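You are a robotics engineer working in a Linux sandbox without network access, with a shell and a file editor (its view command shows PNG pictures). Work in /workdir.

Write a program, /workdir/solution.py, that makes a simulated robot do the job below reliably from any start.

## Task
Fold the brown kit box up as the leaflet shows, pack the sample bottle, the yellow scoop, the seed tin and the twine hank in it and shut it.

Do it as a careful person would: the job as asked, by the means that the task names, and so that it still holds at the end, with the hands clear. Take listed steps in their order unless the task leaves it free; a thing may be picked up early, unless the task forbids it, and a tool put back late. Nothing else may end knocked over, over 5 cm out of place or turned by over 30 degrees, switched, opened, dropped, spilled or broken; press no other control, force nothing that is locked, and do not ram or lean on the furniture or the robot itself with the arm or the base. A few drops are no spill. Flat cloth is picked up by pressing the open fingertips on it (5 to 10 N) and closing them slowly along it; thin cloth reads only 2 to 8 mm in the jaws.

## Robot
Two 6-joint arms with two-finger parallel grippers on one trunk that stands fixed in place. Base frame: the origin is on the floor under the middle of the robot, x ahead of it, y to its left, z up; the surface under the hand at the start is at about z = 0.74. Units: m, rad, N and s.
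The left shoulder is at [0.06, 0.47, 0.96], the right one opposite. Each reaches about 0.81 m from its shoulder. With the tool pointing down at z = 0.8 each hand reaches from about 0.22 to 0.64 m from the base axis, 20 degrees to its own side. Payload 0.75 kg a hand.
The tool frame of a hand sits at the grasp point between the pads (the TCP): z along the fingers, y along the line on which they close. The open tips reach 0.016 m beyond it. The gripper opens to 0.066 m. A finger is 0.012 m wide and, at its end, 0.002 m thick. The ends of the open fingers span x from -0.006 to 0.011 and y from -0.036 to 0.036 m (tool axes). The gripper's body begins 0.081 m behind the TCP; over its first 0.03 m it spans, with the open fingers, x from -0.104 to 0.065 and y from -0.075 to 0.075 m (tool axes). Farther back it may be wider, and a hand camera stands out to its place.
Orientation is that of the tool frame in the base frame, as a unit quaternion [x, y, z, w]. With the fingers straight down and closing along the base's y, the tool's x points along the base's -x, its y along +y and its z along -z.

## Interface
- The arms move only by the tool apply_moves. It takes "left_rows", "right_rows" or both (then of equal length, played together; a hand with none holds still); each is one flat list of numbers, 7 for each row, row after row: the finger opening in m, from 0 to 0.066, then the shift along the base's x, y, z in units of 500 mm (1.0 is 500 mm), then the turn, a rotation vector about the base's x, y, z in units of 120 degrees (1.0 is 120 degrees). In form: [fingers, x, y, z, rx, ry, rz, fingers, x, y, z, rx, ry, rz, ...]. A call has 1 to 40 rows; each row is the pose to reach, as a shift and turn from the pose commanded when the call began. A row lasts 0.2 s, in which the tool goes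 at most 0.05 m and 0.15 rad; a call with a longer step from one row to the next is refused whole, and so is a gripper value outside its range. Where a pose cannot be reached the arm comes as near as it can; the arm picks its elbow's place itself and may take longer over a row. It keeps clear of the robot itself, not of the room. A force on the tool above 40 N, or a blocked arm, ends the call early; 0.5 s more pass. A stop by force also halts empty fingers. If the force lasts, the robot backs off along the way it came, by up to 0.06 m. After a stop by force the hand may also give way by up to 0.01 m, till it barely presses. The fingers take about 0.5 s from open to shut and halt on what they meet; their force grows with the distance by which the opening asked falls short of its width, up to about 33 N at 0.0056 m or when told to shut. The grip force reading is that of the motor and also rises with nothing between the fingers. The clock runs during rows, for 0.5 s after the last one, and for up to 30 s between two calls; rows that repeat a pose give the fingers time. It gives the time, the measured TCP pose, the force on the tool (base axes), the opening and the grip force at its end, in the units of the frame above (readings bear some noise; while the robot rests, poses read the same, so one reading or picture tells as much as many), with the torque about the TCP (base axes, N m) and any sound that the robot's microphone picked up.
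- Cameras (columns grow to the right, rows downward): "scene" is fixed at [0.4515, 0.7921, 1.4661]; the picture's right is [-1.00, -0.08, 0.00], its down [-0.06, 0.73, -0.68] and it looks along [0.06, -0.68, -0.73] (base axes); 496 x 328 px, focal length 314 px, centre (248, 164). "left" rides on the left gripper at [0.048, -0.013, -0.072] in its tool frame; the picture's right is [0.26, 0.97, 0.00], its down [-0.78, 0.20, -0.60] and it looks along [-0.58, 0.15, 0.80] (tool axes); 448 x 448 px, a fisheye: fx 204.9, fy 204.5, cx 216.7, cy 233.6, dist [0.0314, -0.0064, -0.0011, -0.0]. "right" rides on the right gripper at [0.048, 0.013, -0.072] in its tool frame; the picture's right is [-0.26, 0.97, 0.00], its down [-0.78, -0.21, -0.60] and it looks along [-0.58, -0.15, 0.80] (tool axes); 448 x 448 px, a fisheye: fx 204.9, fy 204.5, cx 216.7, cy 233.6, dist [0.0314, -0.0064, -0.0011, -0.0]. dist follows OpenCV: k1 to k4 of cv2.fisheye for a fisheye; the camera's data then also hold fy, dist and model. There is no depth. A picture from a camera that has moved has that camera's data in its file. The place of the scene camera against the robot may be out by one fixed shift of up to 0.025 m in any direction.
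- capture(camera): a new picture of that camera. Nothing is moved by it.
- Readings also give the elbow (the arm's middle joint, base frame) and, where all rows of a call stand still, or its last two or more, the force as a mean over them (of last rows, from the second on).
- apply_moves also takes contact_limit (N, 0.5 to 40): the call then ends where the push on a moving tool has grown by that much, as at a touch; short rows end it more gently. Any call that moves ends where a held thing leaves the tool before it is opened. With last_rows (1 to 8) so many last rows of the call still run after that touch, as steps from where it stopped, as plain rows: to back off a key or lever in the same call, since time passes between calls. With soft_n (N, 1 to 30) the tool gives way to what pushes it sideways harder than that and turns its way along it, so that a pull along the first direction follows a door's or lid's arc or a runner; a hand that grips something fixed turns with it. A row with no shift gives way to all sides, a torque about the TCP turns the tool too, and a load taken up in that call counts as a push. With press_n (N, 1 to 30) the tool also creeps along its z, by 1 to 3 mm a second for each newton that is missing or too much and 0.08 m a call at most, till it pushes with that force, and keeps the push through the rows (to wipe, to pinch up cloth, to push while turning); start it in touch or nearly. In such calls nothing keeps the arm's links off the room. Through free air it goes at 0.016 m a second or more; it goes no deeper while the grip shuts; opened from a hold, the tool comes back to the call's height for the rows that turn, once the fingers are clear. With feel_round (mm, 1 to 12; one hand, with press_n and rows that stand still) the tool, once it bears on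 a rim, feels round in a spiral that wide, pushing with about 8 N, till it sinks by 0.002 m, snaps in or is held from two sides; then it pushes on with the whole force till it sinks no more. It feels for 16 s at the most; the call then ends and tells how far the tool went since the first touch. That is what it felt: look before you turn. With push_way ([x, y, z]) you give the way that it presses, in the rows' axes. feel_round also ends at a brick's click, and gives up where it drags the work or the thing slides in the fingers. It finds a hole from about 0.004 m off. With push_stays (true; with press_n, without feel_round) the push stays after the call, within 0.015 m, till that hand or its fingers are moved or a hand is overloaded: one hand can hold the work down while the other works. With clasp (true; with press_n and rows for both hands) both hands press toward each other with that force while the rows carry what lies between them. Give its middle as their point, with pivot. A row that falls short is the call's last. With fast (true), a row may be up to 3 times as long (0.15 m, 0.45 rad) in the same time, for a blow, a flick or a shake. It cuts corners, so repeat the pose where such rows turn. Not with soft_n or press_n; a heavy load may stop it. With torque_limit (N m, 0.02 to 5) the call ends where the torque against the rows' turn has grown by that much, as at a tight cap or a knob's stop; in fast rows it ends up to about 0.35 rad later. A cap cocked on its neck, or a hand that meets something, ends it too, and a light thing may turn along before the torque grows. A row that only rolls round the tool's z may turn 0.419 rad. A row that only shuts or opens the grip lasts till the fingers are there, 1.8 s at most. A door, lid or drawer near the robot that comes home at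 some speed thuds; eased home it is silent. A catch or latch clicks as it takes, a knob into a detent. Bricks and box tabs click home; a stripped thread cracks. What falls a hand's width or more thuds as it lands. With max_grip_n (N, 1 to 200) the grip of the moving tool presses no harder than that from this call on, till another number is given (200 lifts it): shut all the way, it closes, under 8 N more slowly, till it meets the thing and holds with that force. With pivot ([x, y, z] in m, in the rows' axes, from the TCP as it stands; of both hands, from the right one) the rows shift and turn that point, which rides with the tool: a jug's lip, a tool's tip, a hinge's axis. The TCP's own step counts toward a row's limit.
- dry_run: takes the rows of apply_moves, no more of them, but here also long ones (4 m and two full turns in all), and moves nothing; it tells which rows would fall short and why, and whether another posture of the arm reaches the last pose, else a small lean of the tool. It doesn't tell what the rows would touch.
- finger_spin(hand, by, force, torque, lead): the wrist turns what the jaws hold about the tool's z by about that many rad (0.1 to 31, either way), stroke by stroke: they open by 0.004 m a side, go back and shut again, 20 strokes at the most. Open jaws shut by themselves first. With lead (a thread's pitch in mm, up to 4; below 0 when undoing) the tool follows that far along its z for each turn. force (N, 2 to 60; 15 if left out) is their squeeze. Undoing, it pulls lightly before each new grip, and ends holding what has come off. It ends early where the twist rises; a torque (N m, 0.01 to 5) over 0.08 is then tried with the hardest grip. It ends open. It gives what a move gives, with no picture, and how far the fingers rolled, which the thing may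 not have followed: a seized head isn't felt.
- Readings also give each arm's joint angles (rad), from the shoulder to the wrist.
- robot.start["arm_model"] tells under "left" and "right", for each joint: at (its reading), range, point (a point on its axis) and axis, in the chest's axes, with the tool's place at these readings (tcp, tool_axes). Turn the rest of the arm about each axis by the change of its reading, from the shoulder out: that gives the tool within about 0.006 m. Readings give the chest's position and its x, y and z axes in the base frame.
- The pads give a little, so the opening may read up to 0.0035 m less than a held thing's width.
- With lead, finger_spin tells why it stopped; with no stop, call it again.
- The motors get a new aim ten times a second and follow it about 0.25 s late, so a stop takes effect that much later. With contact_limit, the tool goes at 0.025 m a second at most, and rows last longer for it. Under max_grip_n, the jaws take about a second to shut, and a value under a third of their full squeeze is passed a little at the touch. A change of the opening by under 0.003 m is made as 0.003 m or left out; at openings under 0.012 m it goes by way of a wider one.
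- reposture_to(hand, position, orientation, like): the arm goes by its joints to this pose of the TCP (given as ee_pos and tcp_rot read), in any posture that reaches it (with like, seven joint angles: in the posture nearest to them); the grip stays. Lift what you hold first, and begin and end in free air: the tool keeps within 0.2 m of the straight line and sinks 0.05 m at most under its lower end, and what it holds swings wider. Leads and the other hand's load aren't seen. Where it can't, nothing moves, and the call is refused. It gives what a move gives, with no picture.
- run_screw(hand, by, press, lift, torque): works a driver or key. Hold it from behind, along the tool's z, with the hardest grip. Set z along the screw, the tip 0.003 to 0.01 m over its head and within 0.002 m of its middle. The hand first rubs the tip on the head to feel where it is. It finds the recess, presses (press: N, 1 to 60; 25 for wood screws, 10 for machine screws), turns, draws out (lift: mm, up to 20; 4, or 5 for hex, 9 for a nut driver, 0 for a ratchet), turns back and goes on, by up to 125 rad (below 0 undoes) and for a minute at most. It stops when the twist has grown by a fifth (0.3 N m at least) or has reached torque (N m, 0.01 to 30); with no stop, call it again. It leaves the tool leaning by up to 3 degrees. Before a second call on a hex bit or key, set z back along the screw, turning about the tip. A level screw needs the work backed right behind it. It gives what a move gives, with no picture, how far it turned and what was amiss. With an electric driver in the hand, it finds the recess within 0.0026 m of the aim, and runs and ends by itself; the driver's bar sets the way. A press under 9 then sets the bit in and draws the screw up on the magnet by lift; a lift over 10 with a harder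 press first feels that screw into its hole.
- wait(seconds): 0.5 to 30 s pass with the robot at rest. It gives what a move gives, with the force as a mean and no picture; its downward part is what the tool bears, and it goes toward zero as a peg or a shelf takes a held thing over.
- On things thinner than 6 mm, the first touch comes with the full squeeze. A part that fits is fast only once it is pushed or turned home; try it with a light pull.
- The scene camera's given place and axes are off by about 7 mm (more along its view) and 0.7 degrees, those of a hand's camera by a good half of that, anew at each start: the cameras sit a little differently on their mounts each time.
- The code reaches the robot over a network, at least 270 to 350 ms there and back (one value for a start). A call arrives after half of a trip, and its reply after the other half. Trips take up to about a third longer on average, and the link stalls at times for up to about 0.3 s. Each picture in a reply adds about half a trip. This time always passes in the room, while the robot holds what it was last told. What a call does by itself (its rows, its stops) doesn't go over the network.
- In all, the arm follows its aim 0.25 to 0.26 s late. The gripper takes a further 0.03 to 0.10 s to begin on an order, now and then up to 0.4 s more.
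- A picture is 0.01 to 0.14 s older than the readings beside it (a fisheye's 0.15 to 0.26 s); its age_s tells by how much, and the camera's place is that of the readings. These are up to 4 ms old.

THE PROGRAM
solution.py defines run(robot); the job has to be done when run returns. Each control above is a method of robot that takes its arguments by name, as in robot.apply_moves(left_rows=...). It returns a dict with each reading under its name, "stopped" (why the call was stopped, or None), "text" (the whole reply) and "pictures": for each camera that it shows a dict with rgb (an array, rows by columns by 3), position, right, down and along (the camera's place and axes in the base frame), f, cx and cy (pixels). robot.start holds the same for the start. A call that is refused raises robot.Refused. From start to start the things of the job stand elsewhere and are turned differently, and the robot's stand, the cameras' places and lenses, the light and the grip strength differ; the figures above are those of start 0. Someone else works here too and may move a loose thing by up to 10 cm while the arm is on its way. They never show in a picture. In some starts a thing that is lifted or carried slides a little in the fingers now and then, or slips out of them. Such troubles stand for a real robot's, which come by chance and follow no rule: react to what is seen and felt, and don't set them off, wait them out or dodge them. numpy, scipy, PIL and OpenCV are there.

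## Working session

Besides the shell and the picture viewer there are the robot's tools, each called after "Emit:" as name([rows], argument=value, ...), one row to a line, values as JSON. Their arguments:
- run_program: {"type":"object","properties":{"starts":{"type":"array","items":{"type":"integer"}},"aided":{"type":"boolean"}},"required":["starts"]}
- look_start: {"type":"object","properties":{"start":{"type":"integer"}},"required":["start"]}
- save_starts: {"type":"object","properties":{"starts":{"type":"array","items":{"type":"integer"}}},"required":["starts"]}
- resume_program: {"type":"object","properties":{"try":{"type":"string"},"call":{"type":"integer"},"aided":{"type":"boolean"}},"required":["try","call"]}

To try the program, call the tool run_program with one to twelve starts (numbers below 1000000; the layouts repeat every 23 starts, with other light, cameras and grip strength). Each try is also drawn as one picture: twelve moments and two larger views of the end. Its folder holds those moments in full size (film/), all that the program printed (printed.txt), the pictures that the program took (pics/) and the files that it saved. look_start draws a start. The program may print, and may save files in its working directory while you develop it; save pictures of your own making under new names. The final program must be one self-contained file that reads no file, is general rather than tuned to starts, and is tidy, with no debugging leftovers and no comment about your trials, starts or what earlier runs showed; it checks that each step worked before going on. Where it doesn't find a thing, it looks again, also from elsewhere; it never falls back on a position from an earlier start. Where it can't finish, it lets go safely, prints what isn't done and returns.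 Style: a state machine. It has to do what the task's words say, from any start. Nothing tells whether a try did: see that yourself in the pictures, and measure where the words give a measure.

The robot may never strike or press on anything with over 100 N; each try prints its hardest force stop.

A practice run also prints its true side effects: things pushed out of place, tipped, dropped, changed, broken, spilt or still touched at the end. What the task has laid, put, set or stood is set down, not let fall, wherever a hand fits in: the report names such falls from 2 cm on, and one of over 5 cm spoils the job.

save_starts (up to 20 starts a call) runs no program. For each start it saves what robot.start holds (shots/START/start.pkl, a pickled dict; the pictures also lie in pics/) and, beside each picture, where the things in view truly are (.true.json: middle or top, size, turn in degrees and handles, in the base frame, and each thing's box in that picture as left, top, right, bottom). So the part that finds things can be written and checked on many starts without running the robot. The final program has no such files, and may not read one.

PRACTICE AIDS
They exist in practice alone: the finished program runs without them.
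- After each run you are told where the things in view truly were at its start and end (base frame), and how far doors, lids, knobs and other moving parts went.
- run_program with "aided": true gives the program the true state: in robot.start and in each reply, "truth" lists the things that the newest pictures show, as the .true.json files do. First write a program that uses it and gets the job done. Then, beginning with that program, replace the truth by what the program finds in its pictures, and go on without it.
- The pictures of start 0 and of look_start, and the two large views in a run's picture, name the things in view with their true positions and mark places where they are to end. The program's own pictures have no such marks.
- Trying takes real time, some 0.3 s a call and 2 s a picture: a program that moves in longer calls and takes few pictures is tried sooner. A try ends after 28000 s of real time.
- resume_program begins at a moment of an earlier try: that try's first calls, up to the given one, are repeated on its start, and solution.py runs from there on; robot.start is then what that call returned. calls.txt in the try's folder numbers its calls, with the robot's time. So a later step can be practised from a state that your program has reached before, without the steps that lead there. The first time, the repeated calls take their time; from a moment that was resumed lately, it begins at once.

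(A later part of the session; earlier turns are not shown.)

```bash
cd /workdir && cat dev/h4.py dev/h5.py dev/h2.py dev/g8.py dev/g9.py
```

```text
def roll2(B,h='left',Z=19,OUT=6,G=27):
    at,out,_=SPOTS['front'];cam=pick_cam(B,h,at,out,[(-10,75,0,60),(-25,45,-60,40),(-8,14,0,10)]);K=crease(B,at,out,cam);F=angle(B,'front');T0=angle(B,'top');I0=angle(B,'inner')-T0
    x=max(43*math.cos(rad(F))+2,chain(F,T0,I0,0)[0],chain(F,T0,I0,39.5)[0]);travel(B,h,*outer(K,(x+8,95),0,66)[:3]);look(B,h,'roll');K=crease(B,at,out,cam);B.said={};log('roll',state(B));H,V=7,2.5
    def go(tag,way,**k):
        ok=B.move(**k,**{h:way});rep(B,h,K,f'{tag} H{H:.0f} V{V:.0f}')
        if not ok: raise Stop(tag)
    def fix(tag,O,t,g,at=1,gc=None,n=1,most=4):
        nonlocal H,V
        H+=np.clip(0.45*(87-angle(B,'front')),-3,3);m=K.tips(B,h)[1];V+=np.clip(0.6*(m[1]-O[1]),-most,most);go(tag,[outer(K,O,t,g,H,V,gc,at=at,n=n)]);return m[1]-O[1]
    zf=43*math.sin(rad(F))-7
    B.move(**{h:[outer(K,(x+8,zf),0,66)]})
    go('up',[outer(K,(zf/math.tan(rad(F))+3,zf),0,66,1,0),outer(K,(3,37),0,66,H,V,n=8)],v=0.008);fix(' ',(3,37),0,66)
    go('tilt',[outer(K,(3,38),-60,66,H,V)]);fix(' ',(3,38),-60,66)
    go('over',[outer(K,(3,38),-60,38,H,V,n=3)]);H-=1;V+=4
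    go('flat',[outer(K,(3,37),-35,38,H,V-2),outer(K,(2.2,36),-16,39,H,V,at=.5)],v=0.008);fix(' ',(2.2,36),-16,39,.5);H-=2;V+=2
    go('half',[outer(K,(2.2,32),-6,35,H,V,at=.3),outer(K,(2.2,26),0,29,H,V,at=.2,n=3)],v=0.008);fix(' ',(2.2,26),0,29,.2)
    go('shut',[outer(K,(2.2,21),2,20,H-1,V,17,at=.2,n=3),outer(K,(2.2,Z),3,11,H-2,V-1,0,at=.3,n=4),HOLD],opts=dict(max_grip_n=200))
    if grip(B,h)[0]>13:
        z=K.tips(B,h)[1][1];H=3
        go('down',[outer(K,(2.2,z),2,G,H,2,at=.3,n=4),outer(K,(2.2,3),2,G,H,12,at=.3,n=4),HOLD])
        go('shut',[outer(K,(2.2,3),3,G,2,5,at=.3,n=2),outer(K,(2.2,3),3,18,-OUT/2,3,13,at=.3,n=3),outer(K,(2.2,3),4,10,-OUT,3,0,at=0,n=4),HOLD])
    return K
def seat2(B,K,h="left",Vs=(8,20,30),H=8,hh=1/6,U=-3.5):
    u,z=K.tips(B,h)[0];Xs=np.sign(B.A[h].pose[1][:,0]@K.xt)
    def pose(sx,psi,phi,lam,g,H=0,V=0,dz=0,du=0,n=1,Hh=0):
        w=sx*K.xt;c,s=dirn(psi);jh=c*K.ex+s*w;nn=s*K.ex-c*w;c,s=dirn(phi);j=c*jh+s*UP;Z0=s*jh-c*UP;c,s=dirn(lam);Z=c*Z0+s*nn;Xn=c*nn-s*Z0
        X=-sx*Xs*Xn;R=np.array([X,np.cross(Z,X),Z]).T;low=K.o+((u+du)*K.ex+(z+dz)*UP-5.1*w)/1000;high=low+(g*j-5.1*Xn)/1000
        p=high-j*g/2000-R@[0.0047,0,0.016];F1=(H+Hh)*K.ex;F2=-V*UP-Hh*K.ex
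        return p,R,g/1000,n,np.r_[F1+F2,np.cross(low-p,F1)+np.cross(high-p,F2)]
    hi=math.degrees(math.asin((58-z)/66));swing=[(0,0,0),(0,20,0),(10,hi-3,2),(30,hi,7),(50,hi,12),(66,hi,16),(76,hi,19)];best=None
    for sx in (1,-1):
        q=B.A[h].q;qs=[]
        for a in swing+[(84,30,19)]:
            q=ik(h,*pose(sx,*a,66)[:2],q)
            if q is None: break
            qs.append(q)
        else:
            qs=np.array(qs);m=min((HI-qs).min(),(qs-LO).min(),qs[:,4].min()-0.2);det('seat',sx,m,qs[-1])
            if best is None or m>best[0]: best=(m,sx)
    sx=best[1];lo=math.degrees(math.asin((49-z)/66))
    def go(tag,way,**k):
        ok=B.move(**k,**{h:way});rep(B,h,K,tag)
        if not ok: raise Stop(tag)
    psi=76
    try:
        go('open',[pose(sx,0,0,0,9,H,1,n=2),pose(sx,0,0,0,66,H,1,n=8),HOLD],opts=dict(max_grip_n=200))
        go('yaw',[pose(sx,*a,66,H,1) for a in swing[1:]]+[HOLD])
        psi-=np.clip((U-K.tips(B,h)[1][0])/0.9,-12,12);go('aim',[pose(sx,psi,hi,19,66,H,1),HOLD])
        for V in Vs: go(f'V{V}',[pose(sx,psi,lo,19,66,H,V,dz=-V/12,n=3,Hh=V*hh),HOLD])
    except Stop: pass
    go('off',[pose(sx,psi,lo+2,19,66,2,0,n=4),pose(sx,psi,hi,19,66,0,0,du=-25,n=3),HOLD]);go('up',[pose(sx,psi,20,0,66,du=-25,dz=60),HOLD])
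RECIPE['inn']=(14,(38,52,66),16,104,44,23)
def flatten(B,name,h='left',N=12):
    S=Flap(B,name);at,out=S.at,S.out;cam=pick_cam(B,h,at,out,[(-40,30,0,66),(-40,3,30,50),(-42,3,50,30)]);K=crease(B,at,out,cam);th0=angle(B,name);t0=B.last['clock']
    D=min(63.3-S.outline(th0)[:,0].max(),47);travel(B,h,*K.pose(-D,58,FLAT,66)[:3]);look(B,h,'hover');K=crease(B,at,out,cam)
    B.move(v=0.012,**{h:[K.pose(-D,3,FLAT,66),K.pose(-D,3,FLAT,66,N=N,n=2),HOLD]});look(B,h,'down');K=crease(B,at,out,cam);tp=K.tips(B,h);d=-tp[0][0];K.o=K.o+[0,0,(tp[0][1]-3)/1000]
    up=[]
    for th in np.linspace(th0-3,135,12):
        t=min(FLAT+(th-th0+3)*0.9,46);G=S.gap(d,th,t);up.append((t,G,th))
    B.move(**{h:[K.pose(-d,3,t,G,G-2.5*min(1,(th-th0+3)/40),N=N,T=np.interp(th,[th0,135],[1,3])) for t,G,th in up]+[HOLD]});look(B,h,'135');K=crease(B,at,out,cam);tp=K.tips(B,h);line=f'{name} d{d:.0f} {angle(B,name):.0f}'
    G0=up[-1][1];g=G0-2.5;th1=angle(B,name);O1=np.array(tp[1]);a=(O1-[0,1.5])@dirn(th1)
    def press(th,P,n=1):
        return outer(K,O1+a*(dirn(th)-dirn(th1)),np.interp(th,[135,148],[42,22]),g,0.12*P,P,n=n)
    P=16;th=th1
    for i in range(4):
        ok=B.move(w=0.09,**{h:[press(th+4,P,4),HOLD]});V=B.felt(h)[2];B.cap(h,'press');th=angle(B,name);line+=f' P{P:.0f}:{V:.0f}>{th:.0f}';det(K.tips(B,h),force(B,h,K),state(B))
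        if not ok or th>149 or V>30: break
        P+=min(10,33-V)
    B.move(w=0.09,**{h:[press(th-2,12,3),press(138,7,2),K.pose(-d,3,46,G0,g,N=8,T=2,n=2)]+[K.pose(-d,3,t,G,G-1,N=8,T=1) for t,G,th in up[::-1] if th>80]+[K.pose(-d,4,5,62,n=2),K.pose(-d,60,0,62),HOLD]});look(B,h,'free')
    log(line,f'a{a:.0f} = {angle(B,name):.0f}',f'in {B.last["clock"]-t0:.0f}s')
def tray(B):
    h='left';wake(B);c,Rb=B.frame();sides=sorted(('sideR','sideL'),key=lambda n:-max(ease(complex(x,c[1]),B.trk.x[5],n)-abs(x-c[0])*3 for x in np.arange(0.35,0.5,0.01)))
    for i,n in enumerate(sides):
        arrange(B,[n],i>0)
        if not do_fold(B,n): return
        flatten(B,n)
    place(B,0.44+0.345j,156);p=pin(B,(0,250,3),N=13);ear2(B,'fearR',163);ear2(B,'fearL',163)
    if do_fold(B,'inner',TT=9,N=13): log(state(B));return do_fold(B,'front',N=13,TT=9)
def job(B):
    if tray(B):
        n=len(B.texts);K=roll2(B)
        if not any('click' in t[-1] for t in B.texts[n:]): seat2(B,K)
        else: p,R=B.true('left');B.move(left=[(p,R,0.03,4),(p+UP*0.06,R),HOLD]);rep(B,'left',None,'free',1)
        B.cap('scene')
def poke(B,x,P,H=0,V=0,n=1,tilt=44,g=0.03,sign=1):
    """The right hand's lower tip at P (from the back hinge), pushing backward; the other tip is above it."""
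    c,Rb=B.frame();u=Rb[:,1];t=rad(tilt);Z=u*math.sin(t)-UP*math.cos(t);Y=sign*(u*math.cos(t)+UP*math.sin(t));R=np.array([np.cross(Y,Z),Y,Z]).T
    arm=R@[0.0047,-sign*g/2,0.016];F=u*H-UP*V;return W(B,(x,66.5+P[0],P[1]))-arm,R,g,n,np.r_[F,np.cross(arm,F)]
def lowtip(B,sign=1):
    q,R=B.true('right');c,Rb=B.frame();return Rb.T@(q+R@[0.0047,-sign*B.last['right_gripper_width']/2,0.016]-c)*1000
def flappt(b,slope,th,c,off=1.5): l=180-b-slope;return lidpt(b,l,122.8,0)+c*dirn(b+l+th)+off*dirn(b+l+th-90)
onflap=flappt
def backstop(B,x,u,z,H=0,n=1,lean=28,sign=1):
    c,Rb=B.frame();e=Rb[:,1];t=rad(lean);Z=-e*math.sin(t)-UP*math.cos(t);X=sign*(e*math.cos(t)-UP*math.sin(t));R=np.array([X,np.cross(Z,X),Z]).T
    arm=R@[0.0047-5.1*sign/1000,0,0.016];F=-e*H;return W(B,(x,66.5+u,z))-arm,R,0.066,n,np.r_[F,np.cross(arm,F)]
def shut(B,p,h='left',x0=-45,x1=25,S=103,c=21,N=14,FW=9,Y=-52.5):
    cam=pick_cam(B,h,(x0,66.5),(0,1),[(130,120,0,66),(130,20,0,66),(-60,120,0,66),(-40,50,-30,66),(-60,50,0,50)]);K=crease(B,(x0,66.5),(0,1),cam);b0,l0=angle(B,'back'),angle(B,'lid');f0=angle(B,'flap');log('cam',cam)
    def go(tag,way,right=None,cal=False,**k):
        ok=B.move(**k,**({h:way+[HOLD]} if way else {}),**({'right':right+[HOLD]} if right else {}));B.cap('scene',tag);rep(B,h,K,tag,cal)
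        if right: log('    right',lowtip(B).round(1),force(B,'right'))
        if not ok: raise Stop(tag)
    def corner(b,out=0,up=0):
        t=min(0,b+l0+f0-100);e=np.interp(b+l0,[45,78],[124.3-S+6,124.3-S]);return outer(K,lidpt(b,l0,124.3)+(e-up)*dirn(t-90)+out*dirn(t),t,66,2*(out==0))
    def on(l,t=0,s=S,V=2,n=1,g=66): return outer(K,lidpt(88,l,s),t,g,2*math.cos(rad(l)),V*math.sin(rad(l)),n=n)
    def now():
        look(B,'right','flap');b=angle(B,'back');s=180-b-angle(B,'lid');th=angle(B,'flap');t=lowtip(B)[1:]-[66.5,0]
        cc=(t-flappt(b,s,th,0))@dirn(180-s+th);log(f'    b{b:.0f} s{s:.1f} th{th:.1f} c{cc:.1f} tip',(flappt(b,s,th,35)+[66.5,0]).round(1));return b,s,th,cc
    push=lambda th:FW*np.clip((th-f0)/(94-f0),0,1.05)
    def shift(d,th,n=1,V=2):
        w=poke(B,0,(0,0),push(th),V);Rb=B.frame()[1];return B.A['right'].pose[0]+(Rb[:,1]*d[0]+UP*d[1])/1000,B.A['right'].pose[1],0.03,n,w[4]
    def both(tag,steps,V=2):
        q,R=B.A[h].pose;e=B.frame()[1][:,1]/1000;back=lambda d:min(d[1],0)*0.33
        go(tag,[(q+e*(back(d)-d[0]),R,0.066,1,backstop(B,0,0,0,push(th)+1)[4]) for d,th in steps],[shift((back(d),d[1]),th,V=V) for d,th in steps])
    travel(B,h,*corner(b0,12,85)[:3]);look(B,h,'lid');K=crease(B,(x0,66.5),(0,1),cam)
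    try:
        go('back',[corner(b0,12,85),corner(b0,12)]+[corner(b) for b in np.linspace(b0,85,6)],v=0.02)
        go('l64',[on(l,t) for l,t in ((max(l0,10),-2),(20,-6),(32,-14),(45,-26),(56,-32))],v=0.016)
        B.pinned=None;go('away',None,[slanted(p,44,n=3),slanted(p,44,up=0.004),slanted(p-B.frame()[1][:,1]*0.04,44,up=0.02),poke(B,x1,(-172,100))]);go('l64',[on(65,-32,n=3)])
        b,s,th,_=now();P=onflap(b,s,th,c);s1=min(s-3,25)
        go('land',None,[poke(B,x1,(-165,P[1]+14),n=2),poke(B,x1,P+[-5,12],n=2),poke(B,x1,P,n=2),poke(B,x1,onflap(b,s1,th+6,c),1,2,n=3)],v=0.016);now()
        q,R=B.true(h);sign=max((1,-1),key=lambda s:-abs(ik(h,*backstop(B,x1,20,30,sign=s)[:2])[5]-B.A[h].q[5]));e=B.frame()[1][:,1]
        go('lift',[(q+(UP*0.03+e*0.012),R,None,3),(q+UP*0.03+e*0.1,R)]);travel(B,h,*backstop(B,x1,28,90,sign=sign)[:3]);b,s,th,_=now()
        go('behind',[backstop(B,x1,20,26,sign=sign),backstop(B,x1,6,26,sign=sign,n=3)]);stop=B.A[h].pose
        for s1,th1 in ((22,74),(20.5,88),(19,None),(18.5,None),(18.5,None),(18.5,None)):
            b,s,th,cc=now();cc=np.clip(cc,14,30)
            if th1 is None:
                if flappt(b,s,th,35)[0]+66.5>Y-2.5 and s<21: break
                th1=min(np.arange(80,108.),key=lambda th:abs(flappt(b,s1,th,35)[0]+66.5-Y))
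            fs=np.linspace(0,1,5)[1:];both(f'bend{th1}',[(onflap(b,s+(s1-s)*f,th+(th1-th)*f,cc)-onflap(b,s,th,cc),th+(th1-th)*f) for f in fs])
        else: b,s,th,cc=now()
        s1=min(np.arange(8,18,0.5),key=lambda k:abs(flappt(b,k,th+k-s,cc)[1]-50));both('in',[(flappt(b,s+(s1-s)*f,th+(s1-s)*f,cc)-flappt(b,s,th,cc),th+(s1-s)*f) for f in np.linspace(0,1,6)[1:]],3);now()
        go('let',[B.A[h].pose+(0.066,4,np.zeros(6))],[shift((-4,0),0,4,4)]);b,s,th,cc=now()
        go('out',[backstop(B,x1,28,35,sign=sign),backstop(B,x1,28,100,sign=sign)]);b,s,th,cc=now()
        if s>14.5: raise Stop()
        K=crease(B,(x0,66.5),(0,1),cam);flat=lambda s,V,n=1:outer(K,lidpt(86,94-s,100),-25,2,0,V,n=n)
        travel(B,h,*flat(s+16,0)[:3]);go('down',[flat(s,2),flat(0,10,8)]);go('out',None,[poke(B,x1,lowtip(B)[1:]-[66.5+45,-40],tilt=36)]);go('off',[flat(0,0,3),flat(8,0,3)])
    except Stop: pass
    B.repost('right',np.array([0.35,-0.3,0.95]),DOWN);q,R=B.true(h);B.move(**{h:[(q+UP*0.12,R),HOLD]});B.r.wait(seconds=10);B.cap('scene');B.said={};rep(B,h,None,'free')
PINX=30;OPT={}
def job(B):
    h='left';B.cap('scene');p,R=B.true(h);B.repost(h,np.array([0.45,0.36,0.92]),R);rep(B,h,None,'top',1)
    SPOTS['flap']=((30,232.5),(0,1),35);p=pin(B,(PINX,-63,46),N=14,tilt=44,g=0.03)
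    if angle(B,'flap')<35: do_fold(B,'flap',TT=9,N=13)
    back_up(B,top=84);shut(B,p,**OPT)
def lidparts(B):
    names=['wingR','wingL','flap']
    while names:
        c,Rb=B.frame();names.sort(key=lambda n:-ease(complex(*c[:2]),B.trk.x[5],n));arrange(B,names);n=names.pop(0)
        do_fold(B,n,TT=4,N=14);log(state(B))
def job(B):
    B.T.setdefault('right back ear',{'now':-12.6});B.T.setdefault('left back ear',{'now':-26.4})
    h='left';B.cap('scene');p,R=B.true(h);B.repost(h,np.array([0.45,0.36,0.92]),R);rep(B,h,None,'top',1)
    p=pin(B,(0,250,3),N=13);ear2(B,'bearR');ear2(B,'bearL');unpin(B,p);B.repost('right',np.array([0.35,-0.3,0.95]),DOWN)
    lidparts(B);place(B,0.383+0.226j,-25);log(state(B))
def lidpt(b,l,s,off=1.5): return np.array([0,1.5])+43.2*dirn(b)+s*dirn(b+l)+off*dirn(b+l-90)
def back_up(B,h='left',top=54,x0=20):
    cam=pick_cam(B,h,(x0,66.5),(0,1),[(166,50,0,30),(150,80,25,0),(100,135,50,0)]);K=crease(B,(x0,66.5),(0,1),cam);f=angle(B,'flap')
    def at(th,g,up=0,n=1,T=0):
        p=lidpt(th,0,122.8,0)+(14+up)*dirn(th+f);return K.pose(p[0],p[1],th+f-90,g,side=0,n=n,T=T)
    travel(B,h,*at(0,30,45)[:3]);look(B,h,'flap');K=crease(B,(x0,66.5),(0,1),cam)
    B.move(v=0.016,opts=dict(max_grip_n=15),**{h:[at(0,30,45),at(0,30),at(0,0,n=2),HOLD]});w=grip(B,h)
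    B.move(v=0.016,**{h:[at(th,0,T=min(th/3,3)) for th in np.linspace(5,top,8)]+[HOLD]});rep(B,h,K,f'up {w}');low=0.58*top-12
    B.move(v=0.016,opts=dict(max_grip_n=200),**{h:[at(th,0) for th in np.linspace(top,low,4)]+[at(low,30,n=2),at(low,30,45),HOLD]});B.T['back wall']={'now':15};B.T['lid']={'now':0};B.cap('scene');rep(B,h,K,'free',1)
def shut(B,release,h='left',x0=-30,S=75):
    cam=pick_cam(B,h,(x0,66.5),(0,1),[(130,120,0,66),(130,20,0,66),(-60,120,0,66),(-40,50,-20,66),(-120,50,18,50)]);K=crease(B,(x0,66.5),(0,1),cam);b0,l0=angle(B,'back'),angle(B,'lid');C=lidpt(b0,l0,124.3);e0=min(124.3-S,C[1]-8)
    travel(B,h,*K.pose(C[0]+8,C[1]+45,0,66,side=1)[:3]);look(B,h,'lid');K=crease(B,(x0,66.5),(0,1),cam)
    def go(tag,way,**k):
        ok=B.move(**k,**{h:way+[HOLD]});B.cap('scene',tag);rep(B,h,K,tag)
        if not ok: raise Stop(tag)
    def corner(b):
        P=lidpt(b,l0,124.3);return outer(K,(P[0],P[1]-np.interp(b+l0,[45,78],[e0,124.3-S])),0,66,2)
    def on(l,t=0,g=66,fwd=0,V=2,n=1): return outer(K,lidpt(90,l,S)-[fwd,0],t,g,2*math.cos(rad(l)),V*math.sin(rad(l)),n=n)
    try:
        go('back',[outer(K,(C[0]+8,C[1]-e0),0,66)]+[corner(b) for b in np.linspace(b0,85,8)],v=0.02)
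        go('l45',[on(l,t,fwd=1) for l,t in ((max(l0,10),-2),(20,-6),(32,-12),(45,-20))],v=0.016)
        go('l62',[on(l,-20,fwd=2) for l in (54,62)],v=0.01)
        release();go('l68',[on(l,t,fwd=2,V=3) for l,t in ((64,-8),(66,0),(68,6))],v=0.01)
        tip=K.tips(B,h)[1];l=angle(B,'lid');dz=tip[1]-lidpt(90,l,-tip[0]/math.sin(rad(l)))[1];log('dz',dz);K.o=K.o+UP*dz/1000
        g=lambda l,t,u:(lidpt(90,l,S)[0]-1-u)/math.cos(rad(t))
        go('push',[on(70,6,66,fwd=1,V=3,n=2),on(70,6,g(70,6,-119.5),n=3,fwd=1,V=3)])
        go('in',[on(74,6,g(74,6,-119.5),n=2,fwd=1,V=3),on(78,6,g(78,6,-121),n=2,V=3,fwd=1)])
        if angle(B,'lid')<74: raise Stop()
        go('down',[on(82,4,62,n=2,V=4,fwd=1),on(88,-6,62,n=4,V=5,fwd=2)])
        go('l90',[on(90,-6,62,n=2,V=5,fwd=2)]);go('V',[on(90,-6,62,n=4,V=14,fwd=2)])
        go('off',[on(89,-6,62,n=3,V=0,fwd=2),on(81,-6,62,n=5,V=0)])
        if angle(B,'lid')<84: return
    except Stop: pass
    p,R=B.true(h);B.move(**{h:[(p+UP*0.09,R),HOLD]});B.r.wait(seconds=3);B.cap('scene');rep(B,h,None,'free')
def withdraw(B,p):
    B.pinned=None;u=unit((p-SH['right'])*[1,1,0]);B.move(right=[slanted(p,44,g=0.04,n=3),slanted(p-u*0.006,44,g=0.04,up=0.006),slanted(p-u*0.07,44,g=0.04,up=0.06),HOLD])
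def press_flat(B,name,h='left',N=12):
    S=Flap(B,name);at,out=S.at,S.out;cam=pick_cam(B,h,at,out,[(0,50,0,66),(-55,5,-6,66)]);K=crease(B,at,out,cam);th0=angle(B,name);a=S.L-10
    pt=lambda th,off=1.5:np.array([0,1.5])+a*dirn(th)+off*dirn(th-90);arc=lambda th,P,n=1:outer(K,np.maximum(pt(th),[-99,6]),-6,40,P*math.sin(rad(th)),-P*math.cos(rad(th)),n=n)
    travel(B,h,*outer(K,(pt(th0,8)[0],55),-6,40)[:3]);look(B,h,'press');K=crease(B,at,out,cam);P=lambda th:9*(th-th0)/(165-th0)
    B.move(v=0.01,**{h:[outer(K,pt(th0,8),-6,40)]+[arc(th,P(th)) for th in np.linspace(th0,170,8)]+[arc(176,N+2,3),HOLD]});rep(B,h,K,'flat')
    B.move(v=0.012,**{h:[arc(th,P(th)*0.7) for th in np.linspace(165,102,6)]+[outer(K,pt(100,8),-6,40),outer(K,(pt(100,8)[0],55),-6,40),HOLD]});rep(B,h,K,'free',1)
def job(B):
    h='left';B.cap('scene');p,R=B.true(h);B.repost(h,np.array([0.45,0.36,0.92]),R);rep(B,h,None,'top',1)
    SPOTS['flap']=((30,232.5),(0,1),35);p=pin(B,(45,-63,46),N=13,tilt=44,g=0.04);log('j',B.A['right'].q)
    if angle(B,'flap')<60 and not do_fold(B,'flap',TT=9,N=13): pass
    back_up(B);shut(B,lambda:(withdraw(B,p),B.repost('right',np.array([0.35,-0.3,0.95]),DOWN)))
```

```bash
cd /workdir && for s in 3 9; do echo == $s; grep -v "bite\|mount\|^\['" runs/066_start$s/det.txt | cut -c1-190 | head -48; done
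```

```text
== 3
top  5:1,-1,6 g 66.1 0.0 box 421,289,0 -76 t0  (245, 0.92)
sideL psi118 r0.35
     seg 28 [-2.6 -3.   1.4] 27:2,-7,22 (56.6, 11.4)
  0.0 I[-19.2, 2.1] s0 21:-1,-2,23 [3.5, 4.7, 12.9] -> 28 28 [] (56.6, 11.4) 27:2,-7,22 [-16.2, 3.7] 18 
  ! row 3 (left hand): the force on the tool passed its limit a 3
     seg 58 [-5.9 -4.9  1.4] 21:2,-5,13 (45.2, 1.5)
  7.9 I[-19.1, 1.4] s-0 21:-0,2,23 [1.8, 2.2, 9.7] -> 58 48 [] (45.2, 1.5) 21:2,-5,13 [-13.8, 5.5] 34 
     seg 51 [-4.  -4.6  1.3] 23:4,-4,16 (50.5, 1.4)
     seg 73 [-4.4 -3.3  0.8] 25:5,-2,17 (44.8, 0.1)
     seg 140 [-2.9 -1.8  1.6] 19:4,2,17 (9.9, 4.2)
  21.4 I[-20.9, 0.9] s-1 9:-1,-2,10 [] -> 140 139 [] (9.9, 4.2) 19:4,2,17 [-18.7, 4.3] 50 
sideL psi118 r0.35 0 A>28 8 B>48 21 Z>139 = 75 in 53s
[[-46.4, 4.0], [-21.7, 19.7]] 19:10,4,22 box 436,255,0 -76 t0 siL=137.2 feL=-6.4 beL=-6.3
  ! row 5 (left hand): the force on the tool passed its limit a 6
[[-46.5, 4.1], [-20.6, 20.8]] 6:2,3,7 box 436,255,0 -76 t0 siL=134.6 feL=-1.8 beL=-1.8
sideL d44 137 P16:22>137 P26:7>135 a34 = 80 in 26s
arrange sideR (0.38+0.33j) -99 [1.0]
  carried (1.9, 26.4) box 380,329,1 -99 t0 siL=80.5 feL=-1.3 beL=-1.4 t=102
sideR psi61 r0.39
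     seg 28 [-7.1  3.2 -3.6] 10:-2,10,17 (50.2, 0.1)
  0.1 I[-19.0, 2.6] s-0 20:-2,5,21 [0.1, 3.7, 9.9] -> 28 7 [] (50.2, 0.1) 10:-2,10,17 [-16.1, 3.6] 18 
     seg 58 [-6.3  8.6 -7.5] 29:-2,9,23 (42.2, 0.0)
  6.7 I[-19.8, 3.0] s-0 23:-5,7,23 [1.6, 1.4, 6.5] -> 58 12 [] (42.2, 0.0) 29:-2,9,23 [-13.2, 1.4] 37 
     seg 58 [-6.4  6.1 -6.2] 28:-2,8,23 (46.4, 0.0)
  11.6 I[-20.4, 2.8] s0 22:1,-4,23 [2.5, 4.0, 13.2] -> 58 14 [] (46.4, 0.0) 28:-2,8,23 [-18.2, 2.1] 30 
     seg 58 [-4.5  6.6 -5.6] 26:2,5,21 (46.0, 0.1)
  14.3 I[-21.2, 2.7] s0 18:-1,-0,20 [] -> 58 22 [] (46.0, 0.1) 26:2,5,21 [-17.4, 2.6] 27 
     seg 52 [-3.4  4.3 -3.3] 14:5,6,19 (50.9, 1.1)
     seg 74 [-2.3  4.8 -3.3] 31:4,5,26 (43.7, 0.1)
  ! row 8 (left hand): the force on the tool passed its limit a 12
  22.2 I[-22.0, 3.0] s0 21:-2,3,23 [] -> 140 24 [] (19.4, 0.0) 5:-1,-0,7 [-19.5, 2.9] 50 STOP
     seg 58 [-11.2   3.7  -6.7] 16:0,2,12 (50.2, 0.0)
  17.9 I[-25.2, 4.8] s0 14:-2,3,15 [] -> 58 46 [] (50.2, 0.0) 16:0,2,12 [-28.5, 1.5] 21 
     seg 53 [-10.9   2.5  -4.5] 5:1,4,8 (50.9, 1.3)
     seg 78 [-7.   4.1 -3.5] 30:2,6,19 (46.7, 0.2)
  ! row 9 (left hand): the force on the tool passed its limit a 11
  23.9 I[-26.2, 4.1] s1 13:-3,2,15 [] -> 140 72 [] (35.3, 7.5) 7:-2,2,8 [-26.0, 4.7] 50 STOP
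     seg 58 [-25.8  -3.   -7.6] 11:-0,-1,0 (37.2, 0.1)
  6.5 I[-31.9, 6.9] s0 19:-3,2,21 [2.4, 2.2, 1.6, 0.9, 0.8] -> 58 14 [] (37.2, 0.1) 11:-0,-1,0 [-26.4, 1.9] 41 
     seg 58 [-12.5   4.4  -7.6] 20:2,2,10 (50.9, 0.1)
  14.4 I[-25.1, 5.1] s-1 13:0,-5,13 [] -> 58 52 [] (50.9, 0.1) 20:2,2,10 [-29.7, 0.7] 24 
     seg 51 [-13.4   4.1  -5.5] 24:-1,3,15 (52.8, 4.8)
     seg 81 [-9.9  1.7 -4.7] 23:4,2,13 (45.6, 0.3)
  ! row 10 (left hand): the force on the tool passed its limit  11
  21.7 I[-26.3, 5.1] s-3 16:-2,4,18 [] -> 140 72 [] (35.0, 9.8) 8:-2,1,10 [-34.3, 4.4] 49 STOP
sideR psi61 r0.39 0 A>7! 7 B>12! 12 B>14! 14 B>22! 22 Z>24! 18 B>46 24 Z>72! 6 B>14! 14 B>52 22 Z>72! = 33 in 171s
== 9
top  12:-11,8,1 g 65.9 0.0 box 445,305,0 -176 t0  (234, 0.9)
arrange sideR (0.48+0.31j) -176 [0.7]
   lag [[-16.5, 3.8], [22.6, 4.1]]
drag  8:0,-1,-0 g 65.9 0.0 box 484,308,1 -177 t0  (165, 0.98)
sideR psi150 r0.36
     seg 28 [-1.1 -2.1 -3.4] 24:1,-5,17 (52.8, 10.3)
  0.1 I[-18.9, 4.5] s-2 25:-2,-1,26 [2.5, 0.1, 6.7, 11.7] -> 28 28 [] (52.8, 10.3) 24:1,-5,17 [-11.9, 2.6] 19 
     seg 58 [-0.5 -2.3 -4.4] 25:2,-4,16 (46.4, 5.7)
  9.7 I[-19.2, 4.0] s-0 25:-3,-0,27 [2.1, 2.6, 7.8] -> 58 57 [] (46.4, 5.7) 25:2,-4,16 [-11.3, 3.0] 34 
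     seg 50 [ 1.1 -2.2 -3.3] 26:3,-5,18 (50.2, 1.1)
     seg 72 [-2.9 -1.4 -1.4] 25:-0,-3,18 (47.9, 0.0)
     seg 140 [ 0.4  0.4 -1.8] 21:1,-0,20 (9.5, 0.1)
  20.3 I[-21.1, 4.2] s0 24:-5,-3,24 [] -> 140 28 [] (9.5, 0.1) 21:1,-0,20 [-18.0, 3.8] 50 
     seg 58 [ 1.1 -2.3 -4.6] 27:5,-3,17 (47.3, 4.9)
  14.5 I[-19.3, 4.4] s-0 26:-1,-0,28 [] -> 58 44 [] (47.3, 4.9) 27:5,-3,17 [-14.6, 2.9] 28 
     seg 52 [ 1.  -2.2 -3.5] 28:4,-2,20 (51.5, 0.0)
     seg 74 [ 1.3 -1.3  0.1] 35:7,-1,25 (53.6, 0.0)
     seg 140 [ 0.6  1.2 -3.1] 25:9,1,20 (9.5, 0.0)
  22.0 I[-22.0, 4.5] s0 22:-5,-2,23 [] -> 140 26 [] (9.5, 0.0) 25:9,1,20 [-18.7, 3.8] 50 
     seg 58 [ 0.8 -2.4 -4.2] 26:3,-5,17 (46.7, 3.9)
  17.6 I[-19.2, 4.5] s-0 25:-2,0,26 [] -> 58 50 [] (46.7, 3.9) 26:3,-5,17 [-14.5, 3.3] 25 
     seg 54 [ 1.5 -1.6 -3.6] 27:3,-3,19 (49.6, 7.1)
     seg 80 [ 1.4 -1.2 -0.3] 32:5,-2,21 (49.4, 10.5)
              ~~~~~~^^^^^^^^^^^^^^^^^^^^^^^^^^^^^^^^^^^^^^^^^^^^^^^^^^^^^^^^^^^^^^^^^^^^^^^^^^^^^^^^^^^^^^^^^^^^^^^^^^^^^^^^^^^
  File "solution.py", line 102, in move
    if q is None or (q>HI).any() or (q<LO).any() or abs(q[4])<0.2: raise RuntimeError(f'unreachable {h} {p} {q}')
                                                                   ^^^^^^^^^^^^^^^^^^^^^^^^^^^^^^^^^^^^^^^^^^^^^^
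RuntimeError: unreachable left [0.4662 0.2997 0.7571] [ 0.283   1.2263  0.7379  0.2526  1.988  -1.3144]
```

```bash
cd /workdir && python3 -c "
import cv2,numpy as np,glob
ims=[cv2.imread(glob.glob(f'shots/{s}/pics/*scene.png')[0]) for s in (0,3,7,10,14,20)]
cv2.imwrite('v/a.png',np.vstack([np.hstack(ims[:3]),np.hstack(ims[3:])]))
"; ls shots/0 shots/0/pics
```

```text
shots/0:
pics
start.pkl

shots/0/pics:
000_left.json
000_left.png
000_left.true.json
000_right.json
000_right.png
000_right.true.json
000_scene.json
000_scene.png
000_scene.true.json
```

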